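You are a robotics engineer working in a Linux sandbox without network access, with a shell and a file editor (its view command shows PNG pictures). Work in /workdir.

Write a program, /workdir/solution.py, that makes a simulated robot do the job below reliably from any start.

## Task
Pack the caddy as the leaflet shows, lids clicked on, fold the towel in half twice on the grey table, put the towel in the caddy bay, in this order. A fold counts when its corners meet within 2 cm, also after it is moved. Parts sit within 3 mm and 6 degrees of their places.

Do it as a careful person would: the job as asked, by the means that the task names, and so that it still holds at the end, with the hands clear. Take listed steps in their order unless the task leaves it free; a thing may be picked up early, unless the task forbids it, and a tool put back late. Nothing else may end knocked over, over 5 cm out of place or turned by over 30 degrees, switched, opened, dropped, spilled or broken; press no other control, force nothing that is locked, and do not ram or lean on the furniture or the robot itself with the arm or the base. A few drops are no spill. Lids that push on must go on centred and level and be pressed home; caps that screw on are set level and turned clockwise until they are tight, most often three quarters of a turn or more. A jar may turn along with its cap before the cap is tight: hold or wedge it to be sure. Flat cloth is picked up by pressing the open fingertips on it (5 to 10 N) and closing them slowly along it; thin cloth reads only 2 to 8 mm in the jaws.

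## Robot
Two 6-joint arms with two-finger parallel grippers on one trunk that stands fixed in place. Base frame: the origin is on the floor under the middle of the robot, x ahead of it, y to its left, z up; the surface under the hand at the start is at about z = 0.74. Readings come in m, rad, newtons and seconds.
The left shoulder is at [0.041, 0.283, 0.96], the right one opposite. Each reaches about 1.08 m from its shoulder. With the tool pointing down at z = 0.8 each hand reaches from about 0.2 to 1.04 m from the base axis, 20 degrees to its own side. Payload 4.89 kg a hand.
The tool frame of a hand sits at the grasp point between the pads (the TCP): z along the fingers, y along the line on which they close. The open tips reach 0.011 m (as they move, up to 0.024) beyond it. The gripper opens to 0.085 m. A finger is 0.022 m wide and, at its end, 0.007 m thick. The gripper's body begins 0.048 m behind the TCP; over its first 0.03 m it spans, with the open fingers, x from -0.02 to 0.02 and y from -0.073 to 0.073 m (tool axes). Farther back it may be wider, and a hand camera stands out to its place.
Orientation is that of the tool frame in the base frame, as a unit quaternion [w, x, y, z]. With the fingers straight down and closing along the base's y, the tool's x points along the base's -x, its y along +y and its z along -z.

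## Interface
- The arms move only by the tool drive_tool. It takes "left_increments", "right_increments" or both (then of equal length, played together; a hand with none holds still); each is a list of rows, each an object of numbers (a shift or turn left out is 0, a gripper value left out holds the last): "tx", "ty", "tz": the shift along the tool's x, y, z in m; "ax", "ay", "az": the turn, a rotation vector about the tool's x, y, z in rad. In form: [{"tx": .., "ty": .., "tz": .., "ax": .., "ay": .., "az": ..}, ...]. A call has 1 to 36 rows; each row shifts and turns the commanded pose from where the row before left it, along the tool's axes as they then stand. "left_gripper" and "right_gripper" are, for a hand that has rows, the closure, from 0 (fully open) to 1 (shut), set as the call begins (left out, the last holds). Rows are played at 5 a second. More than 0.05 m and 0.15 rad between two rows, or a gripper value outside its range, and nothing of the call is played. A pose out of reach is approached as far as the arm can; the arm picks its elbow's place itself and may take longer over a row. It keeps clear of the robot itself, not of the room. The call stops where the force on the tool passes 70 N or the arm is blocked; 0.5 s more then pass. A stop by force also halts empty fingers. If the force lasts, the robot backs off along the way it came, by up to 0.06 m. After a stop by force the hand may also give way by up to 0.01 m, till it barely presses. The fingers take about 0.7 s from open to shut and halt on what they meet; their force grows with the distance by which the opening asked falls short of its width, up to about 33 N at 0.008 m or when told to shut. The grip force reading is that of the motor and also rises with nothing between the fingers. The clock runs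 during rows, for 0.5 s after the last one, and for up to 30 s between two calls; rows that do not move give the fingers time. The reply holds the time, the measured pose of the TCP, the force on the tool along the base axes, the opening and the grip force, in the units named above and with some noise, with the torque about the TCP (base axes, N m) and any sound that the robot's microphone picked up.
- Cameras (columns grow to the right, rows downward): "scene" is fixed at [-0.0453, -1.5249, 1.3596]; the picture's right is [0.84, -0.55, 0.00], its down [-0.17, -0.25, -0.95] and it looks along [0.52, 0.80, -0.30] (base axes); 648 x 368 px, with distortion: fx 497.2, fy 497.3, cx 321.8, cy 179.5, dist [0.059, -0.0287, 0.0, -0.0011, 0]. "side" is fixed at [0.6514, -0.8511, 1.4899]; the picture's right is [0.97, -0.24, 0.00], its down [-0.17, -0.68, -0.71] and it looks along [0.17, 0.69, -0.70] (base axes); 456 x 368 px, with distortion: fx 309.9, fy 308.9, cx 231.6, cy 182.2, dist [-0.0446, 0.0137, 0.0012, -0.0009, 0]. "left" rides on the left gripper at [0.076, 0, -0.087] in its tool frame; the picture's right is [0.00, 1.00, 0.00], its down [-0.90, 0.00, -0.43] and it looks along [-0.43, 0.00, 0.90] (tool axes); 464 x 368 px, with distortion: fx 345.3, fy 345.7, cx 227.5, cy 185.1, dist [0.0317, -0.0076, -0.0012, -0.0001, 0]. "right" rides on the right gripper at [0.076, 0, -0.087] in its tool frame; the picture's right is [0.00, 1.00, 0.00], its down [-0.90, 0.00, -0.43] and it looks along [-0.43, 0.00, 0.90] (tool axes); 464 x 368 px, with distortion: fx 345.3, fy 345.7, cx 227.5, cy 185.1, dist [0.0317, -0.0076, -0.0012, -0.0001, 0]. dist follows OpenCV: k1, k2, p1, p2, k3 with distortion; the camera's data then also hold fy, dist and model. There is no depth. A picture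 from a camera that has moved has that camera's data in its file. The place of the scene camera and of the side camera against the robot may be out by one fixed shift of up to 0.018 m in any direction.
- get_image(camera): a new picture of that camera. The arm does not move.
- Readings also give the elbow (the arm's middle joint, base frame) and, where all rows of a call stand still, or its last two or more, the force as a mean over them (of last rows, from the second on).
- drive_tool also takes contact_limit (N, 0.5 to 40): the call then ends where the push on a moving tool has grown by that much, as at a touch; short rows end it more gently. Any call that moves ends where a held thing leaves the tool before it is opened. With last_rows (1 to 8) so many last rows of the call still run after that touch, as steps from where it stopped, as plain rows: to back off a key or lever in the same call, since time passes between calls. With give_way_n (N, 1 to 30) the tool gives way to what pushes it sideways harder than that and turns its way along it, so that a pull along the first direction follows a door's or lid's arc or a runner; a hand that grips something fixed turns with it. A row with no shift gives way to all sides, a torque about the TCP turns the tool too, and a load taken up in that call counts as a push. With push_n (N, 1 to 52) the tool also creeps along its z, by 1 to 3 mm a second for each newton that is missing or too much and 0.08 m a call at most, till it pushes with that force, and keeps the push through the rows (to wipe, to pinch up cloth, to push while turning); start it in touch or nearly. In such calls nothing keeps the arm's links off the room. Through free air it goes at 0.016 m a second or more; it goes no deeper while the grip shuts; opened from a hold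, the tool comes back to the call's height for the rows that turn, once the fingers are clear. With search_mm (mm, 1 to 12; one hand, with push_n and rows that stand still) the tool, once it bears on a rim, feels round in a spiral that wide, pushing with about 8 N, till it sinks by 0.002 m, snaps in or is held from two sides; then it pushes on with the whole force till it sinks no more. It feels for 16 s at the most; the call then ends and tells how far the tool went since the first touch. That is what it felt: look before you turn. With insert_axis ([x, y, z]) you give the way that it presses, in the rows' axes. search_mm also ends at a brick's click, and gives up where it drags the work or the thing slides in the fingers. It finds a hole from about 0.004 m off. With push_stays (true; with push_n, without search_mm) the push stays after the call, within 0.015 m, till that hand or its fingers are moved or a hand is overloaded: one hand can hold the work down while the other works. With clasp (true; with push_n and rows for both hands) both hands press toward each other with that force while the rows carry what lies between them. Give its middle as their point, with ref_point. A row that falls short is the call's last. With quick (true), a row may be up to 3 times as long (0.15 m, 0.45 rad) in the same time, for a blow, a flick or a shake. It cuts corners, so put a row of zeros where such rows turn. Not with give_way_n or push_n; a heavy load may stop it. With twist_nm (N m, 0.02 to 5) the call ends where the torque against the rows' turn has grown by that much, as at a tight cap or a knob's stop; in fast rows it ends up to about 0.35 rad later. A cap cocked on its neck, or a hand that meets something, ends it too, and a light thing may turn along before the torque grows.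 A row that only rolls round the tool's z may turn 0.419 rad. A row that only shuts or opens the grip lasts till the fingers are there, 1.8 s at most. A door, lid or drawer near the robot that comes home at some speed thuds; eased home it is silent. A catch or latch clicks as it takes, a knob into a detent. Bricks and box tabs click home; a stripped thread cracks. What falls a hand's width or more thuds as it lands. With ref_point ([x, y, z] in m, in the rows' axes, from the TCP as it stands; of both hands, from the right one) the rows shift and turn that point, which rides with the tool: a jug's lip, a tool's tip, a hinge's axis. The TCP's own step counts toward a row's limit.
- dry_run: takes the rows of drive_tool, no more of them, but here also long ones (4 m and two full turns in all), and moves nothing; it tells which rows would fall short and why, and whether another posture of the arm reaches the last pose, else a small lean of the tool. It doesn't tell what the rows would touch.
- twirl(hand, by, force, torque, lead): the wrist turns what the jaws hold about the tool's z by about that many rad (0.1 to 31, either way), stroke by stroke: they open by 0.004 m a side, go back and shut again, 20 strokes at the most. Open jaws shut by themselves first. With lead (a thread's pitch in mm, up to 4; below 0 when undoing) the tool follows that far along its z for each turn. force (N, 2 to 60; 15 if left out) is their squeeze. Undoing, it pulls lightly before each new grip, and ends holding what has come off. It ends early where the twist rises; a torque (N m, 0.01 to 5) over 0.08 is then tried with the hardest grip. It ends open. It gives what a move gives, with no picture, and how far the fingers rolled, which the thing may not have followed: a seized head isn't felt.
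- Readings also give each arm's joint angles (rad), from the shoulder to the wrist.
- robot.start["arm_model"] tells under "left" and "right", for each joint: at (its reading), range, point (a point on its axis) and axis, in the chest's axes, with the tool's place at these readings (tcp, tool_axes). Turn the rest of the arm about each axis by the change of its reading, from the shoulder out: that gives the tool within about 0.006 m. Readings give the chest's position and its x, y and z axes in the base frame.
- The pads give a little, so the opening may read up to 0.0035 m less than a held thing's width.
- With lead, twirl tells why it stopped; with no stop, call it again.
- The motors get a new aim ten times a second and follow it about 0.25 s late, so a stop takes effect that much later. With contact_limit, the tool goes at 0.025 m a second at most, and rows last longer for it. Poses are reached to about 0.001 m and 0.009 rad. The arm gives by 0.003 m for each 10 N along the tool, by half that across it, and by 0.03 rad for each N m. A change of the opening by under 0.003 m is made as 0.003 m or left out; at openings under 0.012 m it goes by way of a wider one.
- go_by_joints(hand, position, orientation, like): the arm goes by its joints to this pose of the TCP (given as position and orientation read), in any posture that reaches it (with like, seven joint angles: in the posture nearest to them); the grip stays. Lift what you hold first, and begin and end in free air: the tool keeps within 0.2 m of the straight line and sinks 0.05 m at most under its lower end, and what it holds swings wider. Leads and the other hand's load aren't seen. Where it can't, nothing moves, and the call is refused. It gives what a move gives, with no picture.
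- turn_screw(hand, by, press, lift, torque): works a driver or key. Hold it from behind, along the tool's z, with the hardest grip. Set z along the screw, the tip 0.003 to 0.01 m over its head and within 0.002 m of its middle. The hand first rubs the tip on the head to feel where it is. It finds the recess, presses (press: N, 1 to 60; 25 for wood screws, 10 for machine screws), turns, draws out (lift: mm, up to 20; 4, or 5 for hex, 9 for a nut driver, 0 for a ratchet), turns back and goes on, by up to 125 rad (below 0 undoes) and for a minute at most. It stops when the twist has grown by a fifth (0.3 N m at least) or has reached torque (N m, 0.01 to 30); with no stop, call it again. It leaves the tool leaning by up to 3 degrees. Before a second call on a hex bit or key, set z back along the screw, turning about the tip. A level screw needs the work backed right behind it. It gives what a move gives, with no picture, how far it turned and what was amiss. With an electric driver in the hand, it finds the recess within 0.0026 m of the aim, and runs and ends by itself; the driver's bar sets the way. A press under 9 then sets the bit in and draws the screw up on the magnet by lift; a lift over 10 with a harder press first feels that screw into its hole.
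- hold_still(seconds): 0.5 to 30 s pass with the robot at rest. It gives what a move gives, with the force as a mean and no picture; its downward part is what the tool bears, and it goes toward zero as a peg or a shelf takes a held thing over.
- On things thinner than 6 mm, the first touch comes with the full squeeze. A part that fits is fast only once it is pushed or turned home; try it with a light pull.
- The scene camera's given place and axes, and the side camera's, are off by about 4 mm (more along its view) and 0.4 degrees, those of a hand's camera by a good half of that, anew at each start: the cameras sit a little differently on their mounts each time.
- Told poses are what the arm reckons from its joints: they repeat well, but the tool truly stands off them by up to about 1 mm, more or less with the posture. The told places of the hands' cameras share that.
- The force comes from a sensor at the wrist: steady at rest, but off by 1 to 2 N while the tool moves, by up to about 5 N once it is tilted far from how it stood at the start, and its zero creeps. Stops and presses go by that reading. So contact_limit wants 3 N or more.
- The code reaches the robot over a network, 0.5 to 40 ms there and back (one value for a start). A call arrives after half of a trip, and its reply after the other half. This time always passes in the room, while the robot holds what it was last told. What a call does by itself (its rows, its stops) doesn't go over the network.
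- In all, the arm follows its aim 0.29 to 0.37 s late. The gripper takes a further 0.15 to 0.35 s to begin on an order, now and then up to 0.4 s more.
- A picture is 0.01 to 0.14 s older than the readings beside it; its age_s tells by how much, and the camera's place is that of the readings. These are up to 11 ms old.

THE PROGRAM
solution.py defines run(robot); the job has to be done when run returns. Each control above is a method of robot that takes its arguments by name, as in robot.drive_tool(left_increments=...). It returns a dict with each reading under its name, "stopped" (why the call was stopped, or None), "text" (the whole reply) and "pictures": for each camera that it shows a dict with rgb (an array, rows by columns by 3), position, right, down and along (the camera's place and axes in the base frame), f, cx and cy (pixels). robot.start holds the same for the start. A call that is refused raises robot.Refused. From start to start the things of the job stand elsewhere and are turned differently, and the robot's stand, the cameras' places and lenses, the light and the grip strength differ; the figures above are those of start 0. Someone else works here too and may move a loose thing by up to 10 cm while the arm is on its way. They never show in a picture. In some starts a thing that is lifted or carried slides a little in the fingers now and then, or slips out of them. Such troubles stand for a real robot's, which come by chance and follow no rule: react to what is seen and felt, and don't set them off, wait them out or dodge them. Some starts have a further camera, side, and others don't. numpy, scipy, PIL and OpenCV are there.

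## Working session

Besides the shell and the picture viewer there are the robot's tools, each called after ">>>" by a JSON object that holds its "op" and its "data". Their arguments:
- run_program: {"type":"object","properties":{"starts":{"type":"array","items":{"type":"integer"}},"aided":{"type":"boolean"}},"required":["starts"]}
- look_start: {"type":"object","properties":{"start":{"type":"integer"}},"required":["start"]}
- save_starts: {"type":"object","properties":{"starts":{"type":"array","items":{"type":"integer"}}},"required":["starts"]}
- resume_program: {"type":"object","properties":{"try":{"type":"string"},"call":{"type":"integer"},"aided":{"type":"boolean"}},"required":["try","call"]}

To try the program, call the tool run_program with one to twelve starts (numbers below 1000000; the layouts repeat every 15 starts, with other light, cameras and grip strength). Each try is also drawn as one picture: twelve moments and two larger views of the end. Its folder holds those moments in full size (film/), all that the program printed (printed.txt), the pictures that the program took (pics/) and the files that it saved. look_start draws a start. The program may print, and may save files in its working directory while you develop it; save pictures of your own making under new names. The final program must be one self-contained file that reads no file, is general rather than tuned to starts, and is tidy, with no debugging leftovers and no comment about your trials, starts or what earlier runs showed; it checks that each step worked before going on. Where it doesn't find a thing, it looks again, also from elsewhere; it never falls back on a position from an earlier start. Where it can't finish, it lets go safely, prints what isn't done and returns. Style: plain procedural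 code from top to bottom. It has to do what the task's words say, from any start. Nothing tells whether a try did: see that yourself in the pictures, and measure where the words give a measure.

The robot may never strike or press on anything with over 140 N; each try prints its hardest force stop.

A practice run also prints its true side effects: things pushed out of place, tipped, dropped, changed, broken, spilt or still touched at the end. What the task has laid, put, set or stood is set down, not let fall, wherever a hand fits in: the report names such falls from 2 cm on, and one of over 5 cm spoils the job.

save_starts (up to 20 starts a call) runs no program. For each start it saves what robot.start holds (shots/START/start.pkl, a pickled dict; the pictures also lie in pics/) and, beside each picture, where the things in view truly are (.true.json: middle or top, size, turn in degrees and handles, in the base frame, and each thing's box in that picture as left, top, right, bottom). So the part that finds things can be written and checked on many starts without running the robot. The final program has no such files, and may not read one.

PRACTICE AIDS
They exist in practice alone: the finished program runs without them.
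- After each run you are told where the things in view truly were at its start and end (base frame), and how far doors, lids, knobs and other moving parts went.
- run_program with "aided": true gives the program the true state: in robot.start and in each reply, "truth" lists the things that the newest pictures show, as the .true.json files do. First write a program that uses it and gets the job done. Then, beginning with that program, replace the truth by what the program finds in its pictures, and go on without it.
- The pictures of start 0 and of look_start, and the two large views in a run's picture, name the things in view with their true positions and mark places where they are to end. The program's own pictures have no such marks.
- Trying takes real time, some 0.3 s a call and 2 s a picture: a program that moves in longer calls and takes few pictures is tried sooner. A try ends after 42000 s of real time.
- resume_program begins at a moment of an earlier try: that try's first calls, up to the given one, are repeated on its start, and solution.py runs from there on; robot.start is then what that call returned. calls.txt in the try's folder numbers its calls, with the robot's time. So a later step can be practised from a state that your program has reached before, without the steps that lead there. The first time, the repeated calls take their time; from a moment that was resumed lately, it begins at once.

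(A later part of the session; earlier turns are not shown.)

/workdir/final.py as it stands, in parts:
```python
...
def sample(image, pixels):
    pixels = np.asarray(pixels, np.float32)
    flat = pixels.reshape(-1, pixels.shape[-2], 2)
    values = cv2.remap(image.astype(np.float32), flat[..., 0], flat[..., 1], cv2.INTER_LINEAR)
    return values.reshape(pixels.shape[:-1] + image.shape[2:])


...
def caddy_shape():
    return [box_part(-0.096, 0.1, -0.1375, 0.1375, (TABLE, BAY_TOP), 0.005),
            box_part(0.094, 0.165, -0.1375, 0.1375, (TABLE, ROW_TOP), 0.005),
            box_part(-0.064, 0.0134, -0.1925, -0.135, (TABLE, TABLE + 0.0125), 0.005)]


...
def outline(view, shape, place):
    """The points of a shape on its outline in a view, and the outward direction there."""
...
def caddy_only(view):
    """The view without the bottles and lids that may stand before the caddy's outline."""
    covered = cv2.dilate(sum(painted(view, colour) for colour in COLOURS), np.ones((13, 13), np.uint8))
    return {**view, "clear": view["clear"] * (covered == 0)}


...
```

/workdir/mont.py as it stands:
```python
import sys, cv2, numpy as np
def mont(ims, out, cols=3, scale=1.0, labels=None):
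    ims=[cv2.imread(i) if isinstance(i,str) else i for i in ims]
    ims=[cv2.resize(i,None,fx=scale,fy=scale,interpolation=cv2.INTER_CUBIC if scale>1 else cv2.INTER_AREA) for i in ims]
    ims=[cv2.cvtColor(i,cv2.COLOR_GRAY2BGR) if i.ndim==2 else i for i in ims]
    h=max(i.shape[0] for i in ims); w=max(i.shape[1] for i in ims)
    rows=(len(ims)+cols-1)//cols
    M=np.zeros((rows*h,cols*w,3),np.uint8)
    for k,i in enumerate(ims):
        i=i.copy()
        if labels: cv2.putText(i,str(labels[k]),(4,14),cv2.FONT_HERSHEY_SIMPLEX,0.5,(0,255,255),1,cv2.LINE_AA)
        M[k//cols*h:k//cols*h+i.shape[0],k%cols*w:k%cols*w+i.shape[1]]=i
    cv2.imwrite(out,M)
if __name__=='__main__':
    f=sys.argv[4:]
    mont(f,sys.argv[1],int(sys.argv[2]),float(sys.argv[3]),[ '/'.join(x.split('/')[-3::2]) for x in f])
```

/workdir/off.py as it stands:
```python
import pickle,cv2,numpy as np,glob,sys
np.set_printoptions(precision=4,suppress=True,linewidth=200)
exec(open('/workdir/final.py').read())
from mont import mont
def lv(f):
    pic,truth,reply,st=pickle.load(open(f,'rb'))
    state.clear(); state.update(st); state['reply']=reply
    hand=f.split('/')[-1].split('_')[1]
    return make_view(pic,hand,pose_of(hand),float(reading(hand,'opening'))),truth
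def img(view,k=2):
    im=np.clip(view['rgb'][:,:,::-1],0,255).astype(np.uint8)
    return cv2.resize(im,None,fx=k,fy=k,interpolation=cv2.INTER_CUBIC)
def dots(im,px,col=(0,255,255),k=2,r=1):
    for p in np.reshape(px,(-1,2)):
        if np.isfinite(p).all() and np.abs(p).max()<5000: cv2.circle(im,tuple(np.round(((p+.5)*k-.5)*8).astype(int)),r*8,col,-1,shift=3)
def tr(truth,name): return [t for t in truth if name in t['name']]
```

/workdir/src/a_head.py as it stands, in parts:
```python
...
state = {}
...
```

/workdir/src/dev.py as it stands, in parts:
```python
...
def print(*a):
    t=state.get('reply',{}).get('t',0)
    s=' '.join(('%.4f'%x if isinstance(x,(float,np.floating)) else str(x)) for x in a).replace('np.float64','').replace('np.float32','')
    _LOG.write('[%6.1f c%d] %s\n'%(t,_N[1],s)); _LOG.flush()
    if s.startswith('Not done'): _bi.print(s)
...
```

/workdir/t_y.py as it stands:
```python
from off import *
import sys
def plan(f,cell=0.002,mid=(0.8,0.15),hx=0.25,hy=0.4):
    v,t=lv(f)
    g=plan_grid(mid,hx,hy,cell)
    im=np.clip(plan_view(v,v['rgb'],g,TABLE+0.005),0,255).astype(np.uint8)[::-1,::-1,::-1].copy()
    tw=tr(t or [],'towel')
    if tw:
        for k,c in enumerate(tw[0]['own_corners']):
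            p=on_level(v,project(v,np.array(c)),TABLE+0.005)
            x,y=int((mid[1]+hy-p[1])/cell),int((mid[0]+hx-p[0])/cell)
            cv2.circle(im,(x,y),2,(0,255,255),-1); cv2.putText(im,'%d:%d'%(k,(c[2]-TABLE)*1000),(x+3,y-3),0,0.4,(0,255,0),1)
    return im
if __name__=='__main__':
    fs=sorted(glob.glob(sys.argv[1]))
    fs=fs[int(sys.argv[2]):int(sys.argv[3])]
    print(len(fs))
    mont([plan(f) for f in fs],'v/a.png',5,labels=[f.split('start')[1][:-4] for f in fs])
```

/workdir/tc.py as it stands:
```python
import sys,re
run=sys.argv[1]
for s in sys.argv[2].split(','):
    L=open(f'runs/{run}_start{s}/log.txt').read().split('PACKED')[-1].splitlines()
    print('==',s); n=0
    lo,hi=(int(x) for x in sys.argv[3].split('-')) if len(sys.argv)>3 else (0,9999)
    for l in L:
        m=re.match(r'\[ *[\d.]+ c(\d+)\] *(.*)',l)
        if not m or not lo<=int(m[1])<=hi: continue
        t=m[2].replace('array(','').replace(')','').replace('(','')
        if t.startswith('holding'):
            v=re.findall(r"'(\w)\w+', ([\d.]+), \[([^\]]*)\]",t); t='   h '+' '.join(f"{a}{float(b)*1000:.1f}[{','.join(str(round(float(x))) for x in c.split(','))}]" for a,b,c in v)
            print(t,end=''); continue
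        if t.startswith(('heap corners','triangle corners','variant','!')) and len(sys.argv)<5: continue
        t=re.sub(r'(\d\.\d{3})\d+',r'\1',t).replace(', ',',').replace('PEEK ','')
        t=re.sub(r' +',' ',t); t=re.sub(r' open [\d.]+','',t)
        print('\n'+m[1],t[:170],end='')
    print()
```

View /workdir/v/b.png

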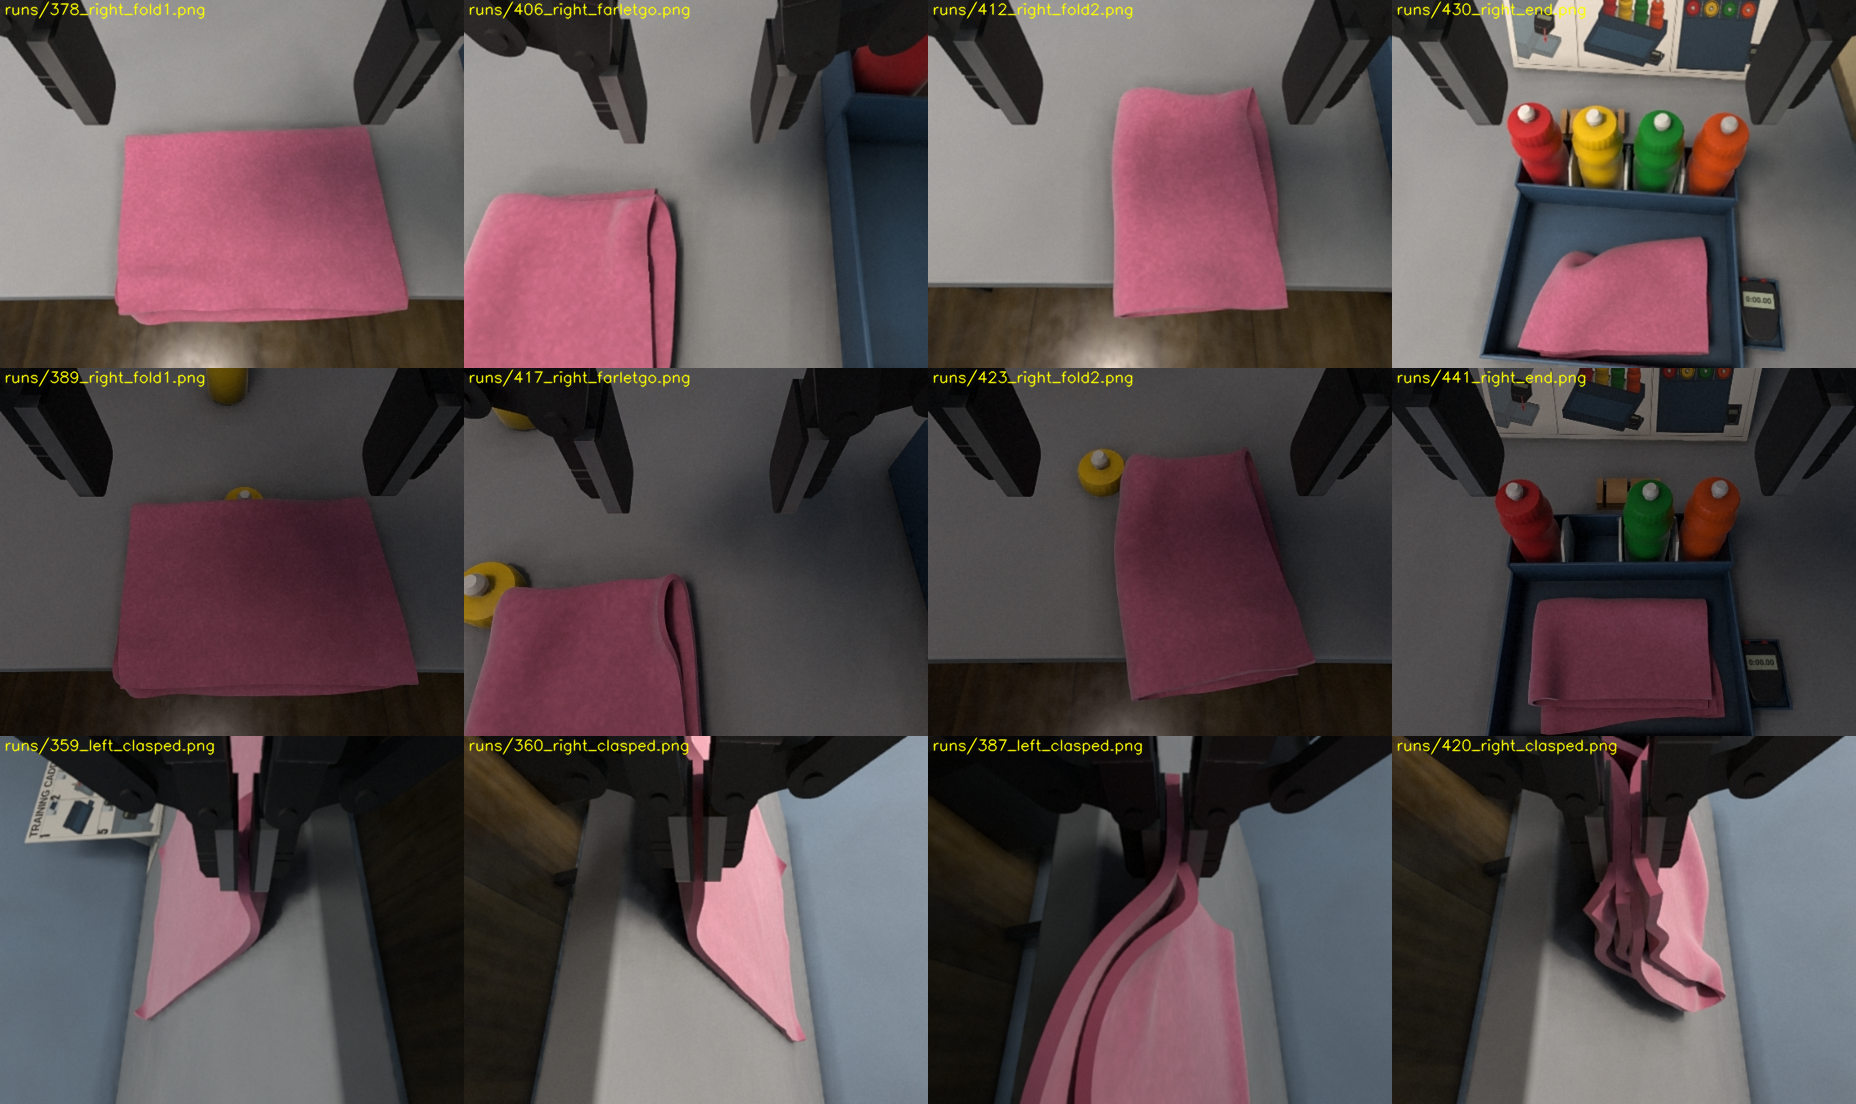

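```bash
cd /workdir && for s in 24 25 26 27 28 29 30 31 32 33 34 35; do echo "== $s"; python3 tc.py 014 $s 0-999 x | grep -E "trail length|triangle corners" | cut -c1-250 | head -7; done; python3 t_y.py 'runs/014_start*/*_right_spread.pkl' 0 30
```

```text
== 24
273 trail length 0.442 [ 0.702 -0.025]
293 triangle corners [[ 0.694,-0.008 ],0.358,131,0.53,[0.632,0.215],0.243,91,0.09]
427 trail length 0.472 [ 0.726 -0.062]
447 triangle corners [[0.611,0.012],0.387,93,0.13]
466 triangle corners [[ 0.636,-0.117],0.455,98,0.15,[ 0.92 ,-0.119],0.379,82,0.16]
== 25
362 trail length 0.440 [ 0.739 -0.012]
381 triangle corners [[0.647,0.021],0.355,91,0.08,[ 0.876,-0.056],0.368,128,0.58,[0.637,0.227],0.232,90,0.1]
== 26
293 trail length 0.439 [0.727 0.027]
312 triangle corners [[0.721,0.002],0.388,94,0.16,[ 0.89 ,-0.022],0.391,82,0.55,[0.729,0.191 ],0.216,123,0.97]
332 triangle corners [[ 0.764,-0.099 ],0.432,91,0.16,[ 0.930,-0.052],0.369,94,0.2,[0.758,0.134],0.224,130,0.38]
366 trail length 0.381 [0.851 0.077]
384 trail length 0.412 [0.739 0.054]
403 triangle corners [[0.684,0.299],0.182,91,0.12,[0.647,0.069],0.362,90,0.1]
422 triangle corners [[ 0.853,-0.044],0.361,140,0.88,[ 0.890,-0.047],0.362,91,0.18,[0.770,0.194],0.171,87,0.17,[0.672,0.043],0.350,91,0.17]
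== 27
328 trail length 0.448 [ 0.77 -0.04]
347 triangle corners [[ 0.666,-0.006],0.356,90,0.1,[0.627,0.228 ],0.236,90,0.11]
480 trail length 0.408 [0.688 0.019]
500 triangle corners [[ 0.922,-0.051],0.355,113,0.34,[0.832,0.322],0.034,128,0.36,[0.629,0.017],0.359,93,0.1]
519 triangle corners [[ 0.641,-0.092],0.421,93,0.15,[ 0.918,-0.088],0.341,96,0.18,[0.678,0.225],0.208,104,0.18]
== 28
295 trail length 0.447 [ 0.82 -0.048]
314 triangle corners [[ 0.659,-0.003],0.369,92,0.1,[0.638,0.202],0.240,95,0.11]
440 trail length 0.440 [ 0.704 -0.024]
459 triangle corners [[0.661,0.186 ],0.230,96,0.22,[0.62 ,0.008],0.383,91,0.11]
== 29
320 trail length 0.437 [0.677 0.038]
339 triangle corners [[0.669,0.041],0.354,95,0.15,[0.621,0.262],0.246,93,0.11]
== 30
322 trail length 0.461 [ 0.744 -0.055]
341 triangle corners [[0.655,0.005],0.366,92,0.08,[0.637,0.211],0.240,91,0.11]
== 31
316 trail length 0.398 [0.764 0.005]
334 trail length 0.441 [0.59 0.023]
354 triangle corners [[0.624,0.210],0.244,91,0.11]
475 trail length 0.406 [0.643 0.035]
495 triangle corners [[0.648,0.188],0.230,89,0.13]
== 32
301 trail length 0.464 [ 0.771 -0.064]
320 triangle corners [[ 0.771,-0.063 ],0.383,130,0.79,[0.627,0.208],0.248,93,0.11]
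== 33
321 trail length 0.451 [ 0.756 -0.048]
340 triangle corners [[ 0.672,-0.012],0.354,90,0.1,[0.626 ,0.214],0.241,92,0.09]
473 trail length 0.431 [ 0.719 -0.016]
493 triangle corners [[ 0.787,-0.116],0.415,91,0.25,[0.675,0.191],0.206,99,0.31]
== 34
311 trail length 0.465 [ 0.816 -0.068]
331 triangle corners [[ 0.678,-0.013],0.369,91,0.13,[ 0.887,-0.053],0.365,137,0.43,[0.632,0.207],0.245,91,0.09]
== 35
294 trail length 0.426 [0.713 0.035]
313 triangle corners [[0.696,0.030],0.348,124,0.55,[ 0.885,-0.024],0.367,103,0.34,[0.634 ,0.258],0.236,92,0.11]
446 trail length 0.421 [0.65 0.063]
466 triangle corners [[ 0.881,-0.036],0.377,152,1.38,[ 0.883,-0.002],0.343,161,1.17,[0.889,0.195],0.148,99,0.3,[0.651,0.278],0.213,96,0.21]
26
```

View /workdir/v/a.png

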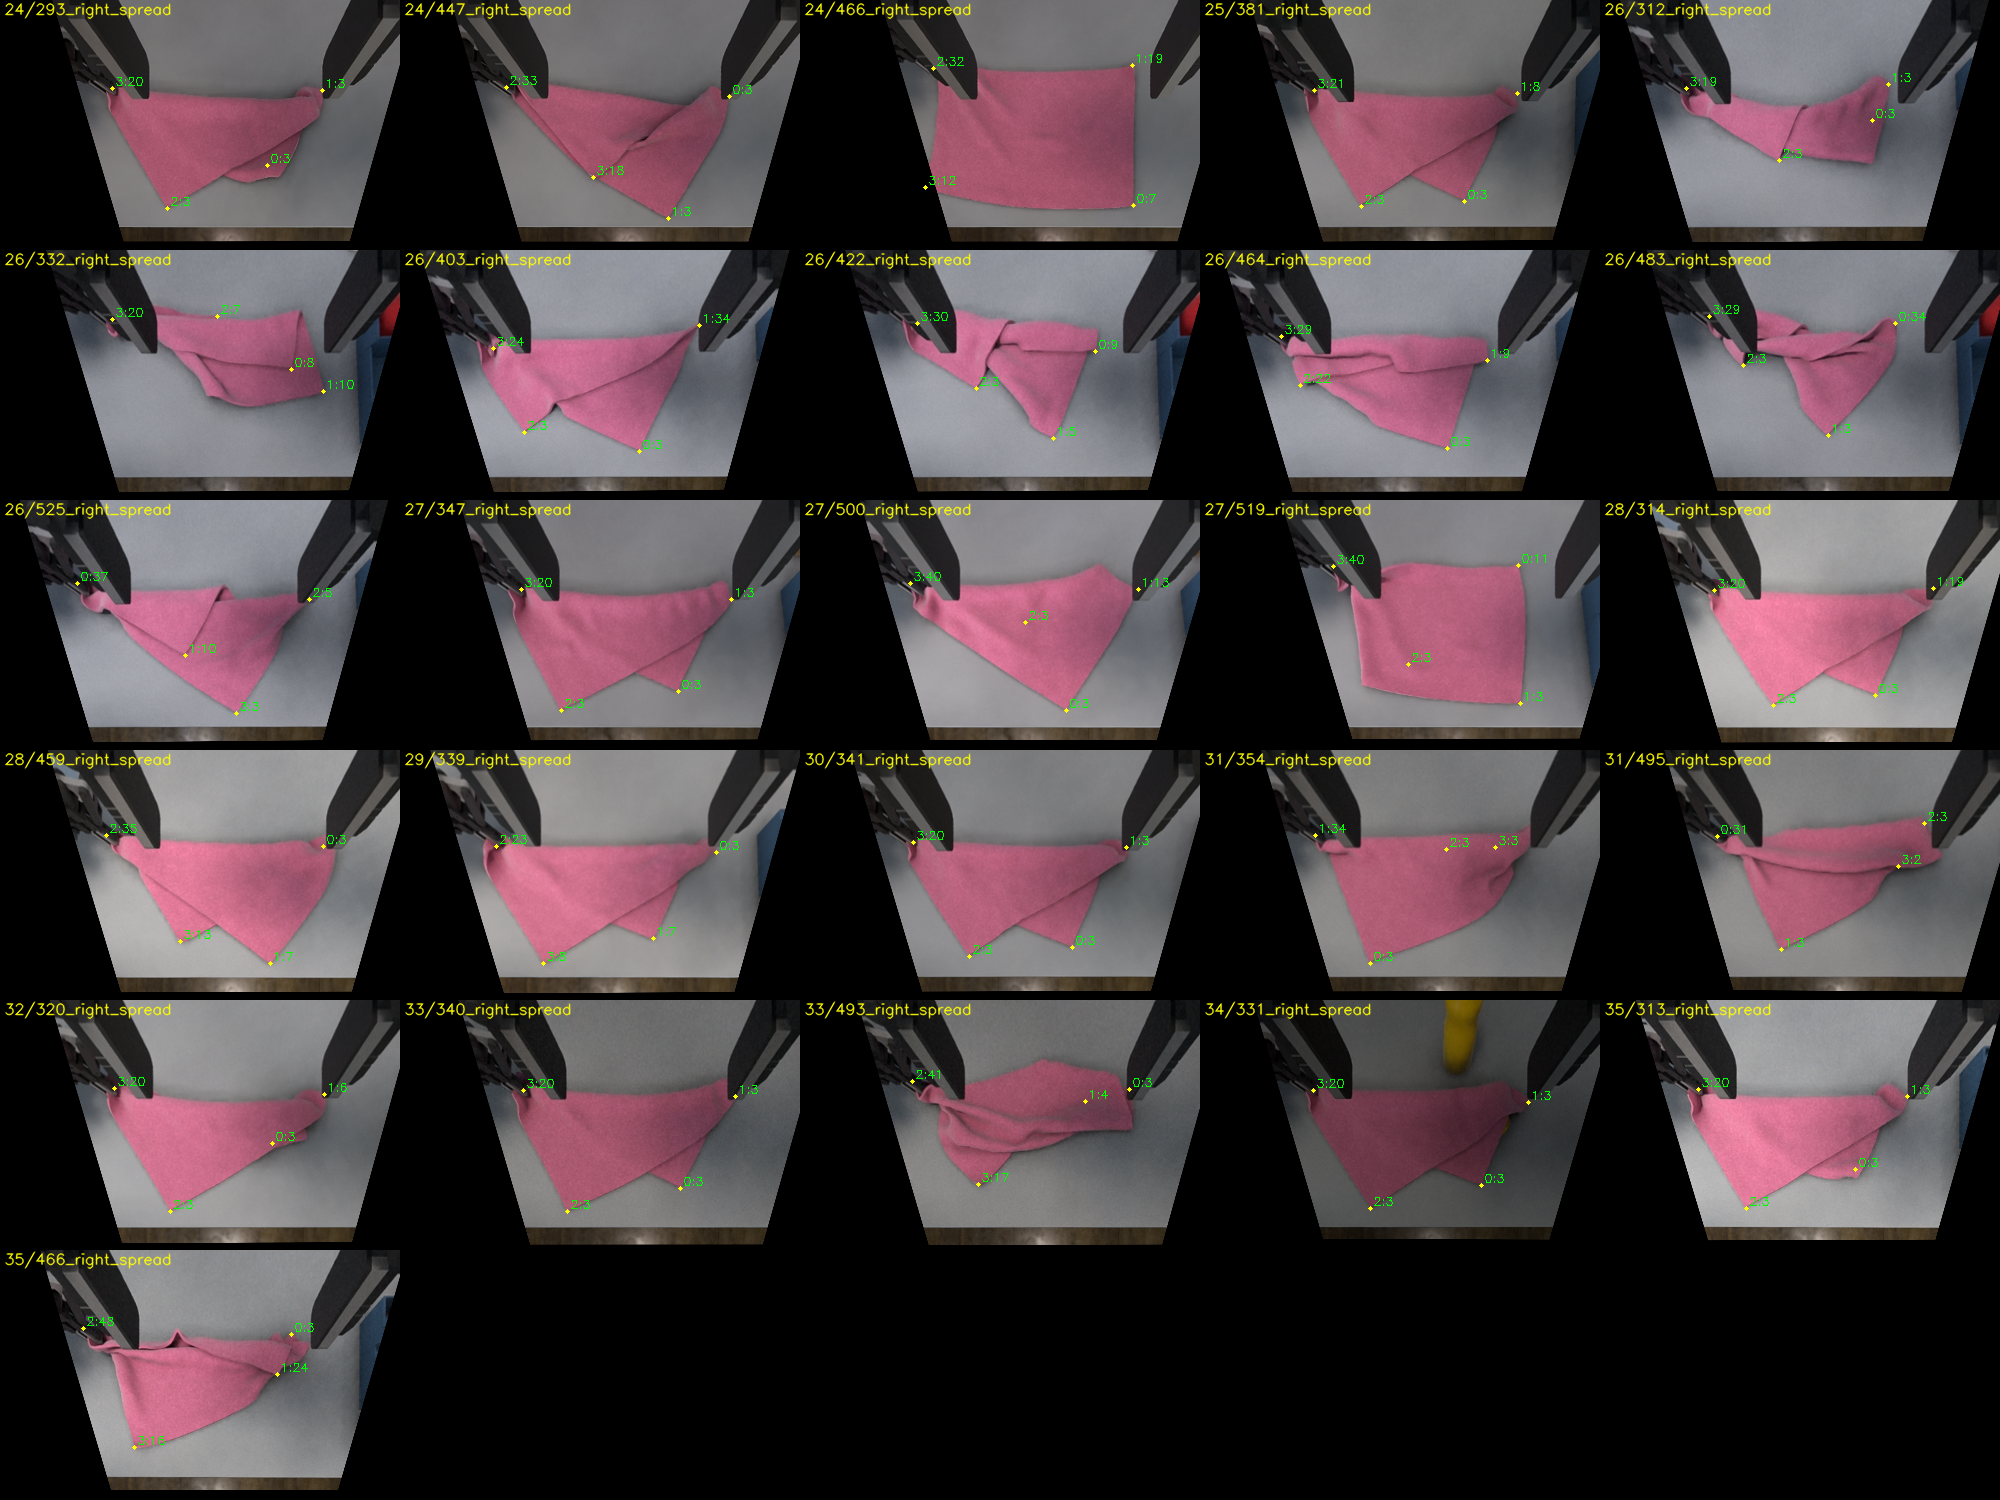

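```bash
cd /workdir && grep -nE "track|Trying|pick|GAVE" runs/014_start34/log.txt | sed -n 1,24p | cut -c1-170; echo; sed -n 1,30p runs/014_start29/log.txt | cut -c1-220; echo; grep -B14 -A6 "c65\] Trying" runs/014_start31/log.txt | cut -c1-220; grep -B3 -A3 "c126\] Trying" runs/014_start31/log.txt | cut -c1-220; grep -B3 -A3 "c178\] Trying" runs/014_start27/log.txt | cut -c1-220;  grep -B3 -A3 "c256\] Trying" runs/014_start32/log.txt | cut -c1-220; ls runs/014_start29 | head -24 | tr '\n' ' '; ls runs/014_start31 | sed -n 14,26p | tr '\n' ' '; ls runs/014_start34 | sed -n 20,40p | tr '\n' ' '
```

```text
6:[  41.1 c29] track [-0.0005 -0.0001 -0.0015] 47 0.9149
10:[  70.6 c47] track [-0.     -0.      0.0007] 41 0.9024
14:[  99.1 c64] track [-0.0007 -0.0003  0.0011] 51 0.8679
18:[ 128.2 c83] pick ('bottle', 'red') -> True
19:[ 132.5 c85] track [-0.0001  0.0004 -0.0002] 46 0.8913
23:[ 155.7 c101] pick ('bottle', 'green') -> True
24:[ 162.4 c103] track [-0.0008 -0.0002  0.0031] 42 0.9048
28:[ 183.6 c117] pick ('bottle', 'orange') -> True
29:[ 197.4 c120] track [0. 0. 0.] 26 0.0000
30:[ 197.4 c120] Trying again: the caddy isn't where it was seen
33:[ 228.0 c140] pick ('bottle', 'orange') -> True
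34:[ 233.5 c142] track [-0.     -0.     -0.0059] 37 0.0000
35:[ 233.5 c142] Trying again: the caddy isn't where it was seen
38:[ 264.4 c162] pick ('bottle', 'orange') -> True
39:[ 269.8 c164] track [0. 0. 0.] 38 0.0000
40:[ 269.8 c164] Trying again: the caddy isn't where it was seen
42:[ 281.9 c171] GAVE UP gave up after several tries
44:[ 300.6 c184] pick ('bottle', 'orange') -> True
45:[ 306.0 c186] track [ 0.0005 -0.0009  0.0075] 39 0.3684
51:[ 347.4 c216] pick ('lid', 'red') -> True
52:[ 351.7 c218] track [-0.     -0.0001 -0.0033] 35 0.7647
60:[ 390.6 c243] pick ('lid', 'green') -> True
61:[ 398.6 c245] track [-0.     -0.0005 -0.0024] 33 0.7879
66:[ 421.9 c260] pick ('lid', 'orange') -> True

[   3.5 c3] find_caddy -> [ 0.7241 -0.3141  0.0334]
[  19.8 c13] calibrated [ 0.7219 -0.3098  0.0318] [ 1.13   -0.9484 -3.6087 -0.6976 -3.16   -1.7607]
[  21.4 c15] find_rack -> [ 0.963 -0.304  0.   ]
[  22.9 c17] read_leaflet -> ['red', 'yellow', 'green', 'orange']
[  26.9 c19] find_dividers -> [array([ 0.9642, -0.3474, -0.0075]), array([ 0.9644, -0.3114, -0.0065]), array([ 0.9645, -0.2754, -0.0067])]
[  38.9 c25]    ! move<insert_divider ['stopped in row 7 (right hand): the held thing left the tool; the commanded pose is now the measured one']
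[  38.9 c25] Trying again: what the hand held slipped out of the fingers
[  42.1 c28] find_caddy -> [ 0.7217 -0.3098  0.0323]
[  46.0 c30] find_dividers -> [array([ 0.9646, -0.3112, -0.007 ]), array([ 0.9647, -0.2753, -0.007 ])]
[  59.7 c38] track [ 0.0008  0.     -0.0015] 59 0.9821
[  67.4 c43] divider at (0, 0) [ -0.7661   0.584  -12.4613] [-1.3  0.6  0.5]
[  70.4 c44] divider short -0.0006 [-0.6  0.1  1.7]
[  77.3 c48] find_dividers -> [array([ 0.9643, -0.2755, -0.0088])]
[  90.7 c56] track [-0.0004  0.0001 -0.0003] 49 0.8980
[  98.1 c61] divider at (0, 0) [ -0.2284   0.2749 -11.8613] [-0.7  0.8  0.6]
[ 101.3 c62] divider short 0.0000 [-1.  -0.3  1.7]
[ 108.2 c66] find_dividers -> []
[ 112.0 c68] find_rack -> [ 0.963 -0.311  0.   ]
[ 112.0 c68] Trying again: no divider seen in the rack
[ 114.7 c71] find_caddy -> [ 0.7218 -0.3098  0.0318]
[ 118.6 c73] find_dividers -> []
[ 122.5 c75] find_rack -> [ 0.963 -0.311  0.   ]
[ 122.5 c75] Trying again: no divider seen in the rack
[ 125.1 c78] find_caddy -> [ 0.7214 -0.3099  0.0317]
[ 129.1 c80] find_dividers -> []
[ 133.0 c82] find_rack -> [ 0.963 -0.311  0.   ]
[ 133.0 c82] Trying again: no divider seen in the rack
[ 135.7 c85] find_caddy -> [ 0.7218 -0.3099  0.0317]
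[ 135.7 c85] GAVE UP gave up after several tries
[ 143.7 c90] sight ('bottle', 'yellow') -> [ 0.7293 -0.089   0.    ]

[   3.3 c3] find_caddy -> [ 0.7305 -0.4141 -0.0755]
[  19.1 c13] calibrated [ 0.7299 -0.4158 -0.076 ] [-1.852   0.4948 -0.8447 -1.7738 -0.4439  1.0165]
[  20.5 c15] find_rack -> [ 0.964 -0.408  0.   ]
[  21.7 c17] read_leaflet -> ['red', 'yellow', 'green', 'orange']
[  25.6 c19] find_dividers -> [array([ 0.9656, -0.4468, -0.004 ]), array([ 0.9658, -0.4108,  0.0007]), array([ 0.9656, -0.3748, -0.0043])]
[  40.5 c29] track [ 0.0001  0.     -0.0013] 59 0.9661
[  44.6 c31] divider at (0, 0) [  0.2061   0.3233 -12.2613] [-1.7  0.3 -0.6]
[  47.5 c32] divider short -0.0004 [-1.5  0.1  0.7]
[  53.8 c36] find_dividers -> [array([ 0.9655, -0.4107, -0.0026]), array([ 0.9652, -0.3748, -0.0068])]
[  68.8 c46] track [ 0.     -0.0001  0.0003] 55 0.9259
[  75.6 c51] divider at (0, 0) [  0.5034   0.2174 -12.1613] [-1.2  1.1  0.3]
[  78.8 c52] divider short -0.0007 [-1.   0.1  0.5]
[  85.2 c56] find_dividers -> [array([ 0.9655, -0.3749, -0.0056])]
[  99.6 c65]    ! move<insert_divider ['stopped in row 7 (right hand): the held thing left the tool; the commanded pose is now the measured one']
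[  99.6 c65] Trying again: what the hand held slipped out of the fingers
[ 102.8 c68] find_caddy -> [ 0.7299 -0.4157 -0.076 ]
[ 106.5 c70] find_dividers -> []
[ 110.4 c72] find_rack -> [ 0.964 -0.411  0.   ]
[ 110.4 c72] Trying again: no divider seen in the rack
[ 112.6 c75] find_caddy -> [ 0.7303 -0.4159 -0.0755]
[ 116.4 c77] find_dividers -> []
[ 191.8 c119] sight ('bottle', 'orange') -> [ 0.9689 -0.0305  0.    ]
[ 199.7 c125] pick ('bottle', 'orange') -> True
[ 207.0 c126]    ! move<carry<stow_bottle ['stopped in row 31 (right hand): the held thing left the tool; the commanded pose is now the measured one']
[ 207.0 c126] Trying again: what the hand held slipped out of the fingers
[ 210.4 c129] find_caddy -> [ 0.7299 -0.4158 -0.0759]
[ 217.2 c134] sight ('bottle', 'orange') -> [ 0.9596 -0.292   0.    ]
[ 225.1 c140] pick ('bottle', 'orange') -> True
[ 291.0 c171] sight ('lid', 'yellow') -> [0.7317 0.1338 0.    ]
[ 300.3 c177] pick ('lid', 'yellow') -> True
[ 307.2 c178]    ! move<carry<click_lid ['stopped in row 29 (right hand): the held thing left the tool; the commanded pose is now the measured one']
[ 307.2 c178] Trying again: what the hand held slipped out of the fingers
[ 309.9 c181] find_caddy -> None
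[ 311.6 c183] find_caddy -> [ 0.7219 -0.3702  0.116 ]
[ 320.7 c188] sight ('lid', 'green') -> [ 0.6743 -0.0058  0.    ]
[ 450.3 c251] sight ('stopwatch', 'black') -> [ 0.9687 -0.5935 -0.1102]
[ 456.6 c255] pick ('stopwatch', 'black') -> False
[ 459.4 c256]    ! move<carry<put_down<fetch ['stopped in row 9 (right hand): the held thing left the tool; the commanded pose is now the measured one']
[ 459.4 c256] Trying again: what the hand held slipped out of the fingers
[ 463.6 c259] find_caddy -> None
[ 465.2 c261] find_caddy -> [ 0.7372 -0.4036 -0.0734]
[ 470.7 c265] sight ('stopwatch', 'black') -> [ 0.8936 -0.6438 -0.0973]
003_right_search_for.pkl 005_right_calibrate.pkl 007_right_calibrate.pkl 009_right_calibrate.pkl 011_right_calibrate.pkl 013_right_calibrate.pkl 015_right_search_for.pkl 017_right_search_for.pkl 019_right_racked_dividers.pkl 021_right_pick_divider.pkl 028_right_search_for.pkl 030_right_racked_dividers.pkl 032_right_pick_divider.pkl 038_right_insert_divider.pkl 048_right_racked_dividers.pkl 050_right_pick_divider.pkl 056_right_insert_divider.pkl 066_right_racked_dividers.pkl 068_right_search_for.pkl 071_right_search_for.pkl 073_right_racked_dividers.pkl 075_right_search_for.pkl 078_right_search_for.pkl 080_right_racked_dividers.pkl 046_right_insert_divider.pkl 056_right_racked_dividers.pkl 058_right_pick_divider.pkl 068_right_search_for.pkl 070_right_racked_dividers.pkl 072_right_search_for.pkl 075_right_search_for.pkl 077_right_racked_dividers.pkl 079_right_search_for.pkl 082_right_search_for.pkl 083_left_locate.pkl 085_right_locate.pkl 087_right_pick.pkl 077_right_pick.pkl 085_right_stow_bottle.pkl 090_right_stow_bottle.pkl 091_left_locate.pkl 093_right_locate.pkl 095_right_pick.pkl 103_right_stow_bottle.pkl 108_right_stow_bottle.pkl 109_left_locate.pkl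 111_right_locate.pkl 113_right_pick.pkl 120_right_stow_bottle.pkl 127_right_search_for.pkl 128_left_locate.pkl 130_right_locate.pkl 132_right_locate.pkl 134_right_pick.pkl 142_right_stow_bottle.pkl 149_right_search_for.pkl 150_left_locate.pkl 152_right_locate.pkl 
```

```bash
cd /workdir && cat > t_c.py <<'E'
from off import *
ims=[];lab=[]
for f in ['runs/014_start34/103_right_stow_bottle.pkl','runs/014_start34/120_right_stow_bottle.pkl','runs/014_start34/142_right_stow_bottle.pkl']:
    v,t=lv(f); im=img(v,1.4); w=caddy_only(v)
    p,px,n=outline(w,caddy_shape(),state['caddy']); dots(im,px,k=1.4); ims.append(im); lab.append(f[5:])
    print(state['white'],[ (sample(v['hsv'],px-4*n)).round(2)[::8]])
for f in ['runs/014_start29/028_right_search_for.pkl','runs/014_start29/068_right_search_for.pkl','runs/014_start29/066_right_racked_dividers.pkl','runs/014_start31/068_right_search_for.pkl','runs/014_start31/070_right_racked_dividers.pkl','runs/014_start27/181_right_search_for.pkl']:
    v,t=lv(f); ims.append(img(v,1.4)); lab.append(f[5:])
mont(ims,'v/a.png',3,labels=lab)
E
python3 t_c.py
```

```text
{'right': array([1.021 , 0.9816, 0.9973], dtype=float32), 'left': array([0.9864, 0.9827, 1.0308], dtype=float32)} [array([[208.04,   0.54,  40.67],
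       [209.47,   0.52,  44.81],
       [210.99,   0.58,  40.15],
       [210.59,   0.75,  15.84],
       [208.44,   0.44,  39.07],
       [219.25,   0.57,  10.37]], dtype=float32)]
{'right': array([1.021 , 0.9816, 0.9973], dtype=float32), 'left': array([0.9864, 0.9827, 1.0308], dtype=float32)} [array([[209.75,   0.48,  49.05],
       [211.13,   0.66,  27.36],
       [127.32,   0.57,   4.69],
       [215.61,   0.68,   8.59]], dtype=float32)]
{'right': array([1.021 , 0.9816, 0.9973], dtype=float32), 'left': array([0.9864, 0.9827, 1.0308], dtype=float32)} [array([[208.82,   0.46,  55.85],
       [210.99,   0.46,  49.73],
       [212.36,   0.57,  32.88],
       [129.52,   0.92,   3.41],
       [211.49,   0.35,  16.13]], dtype=float32)]
```

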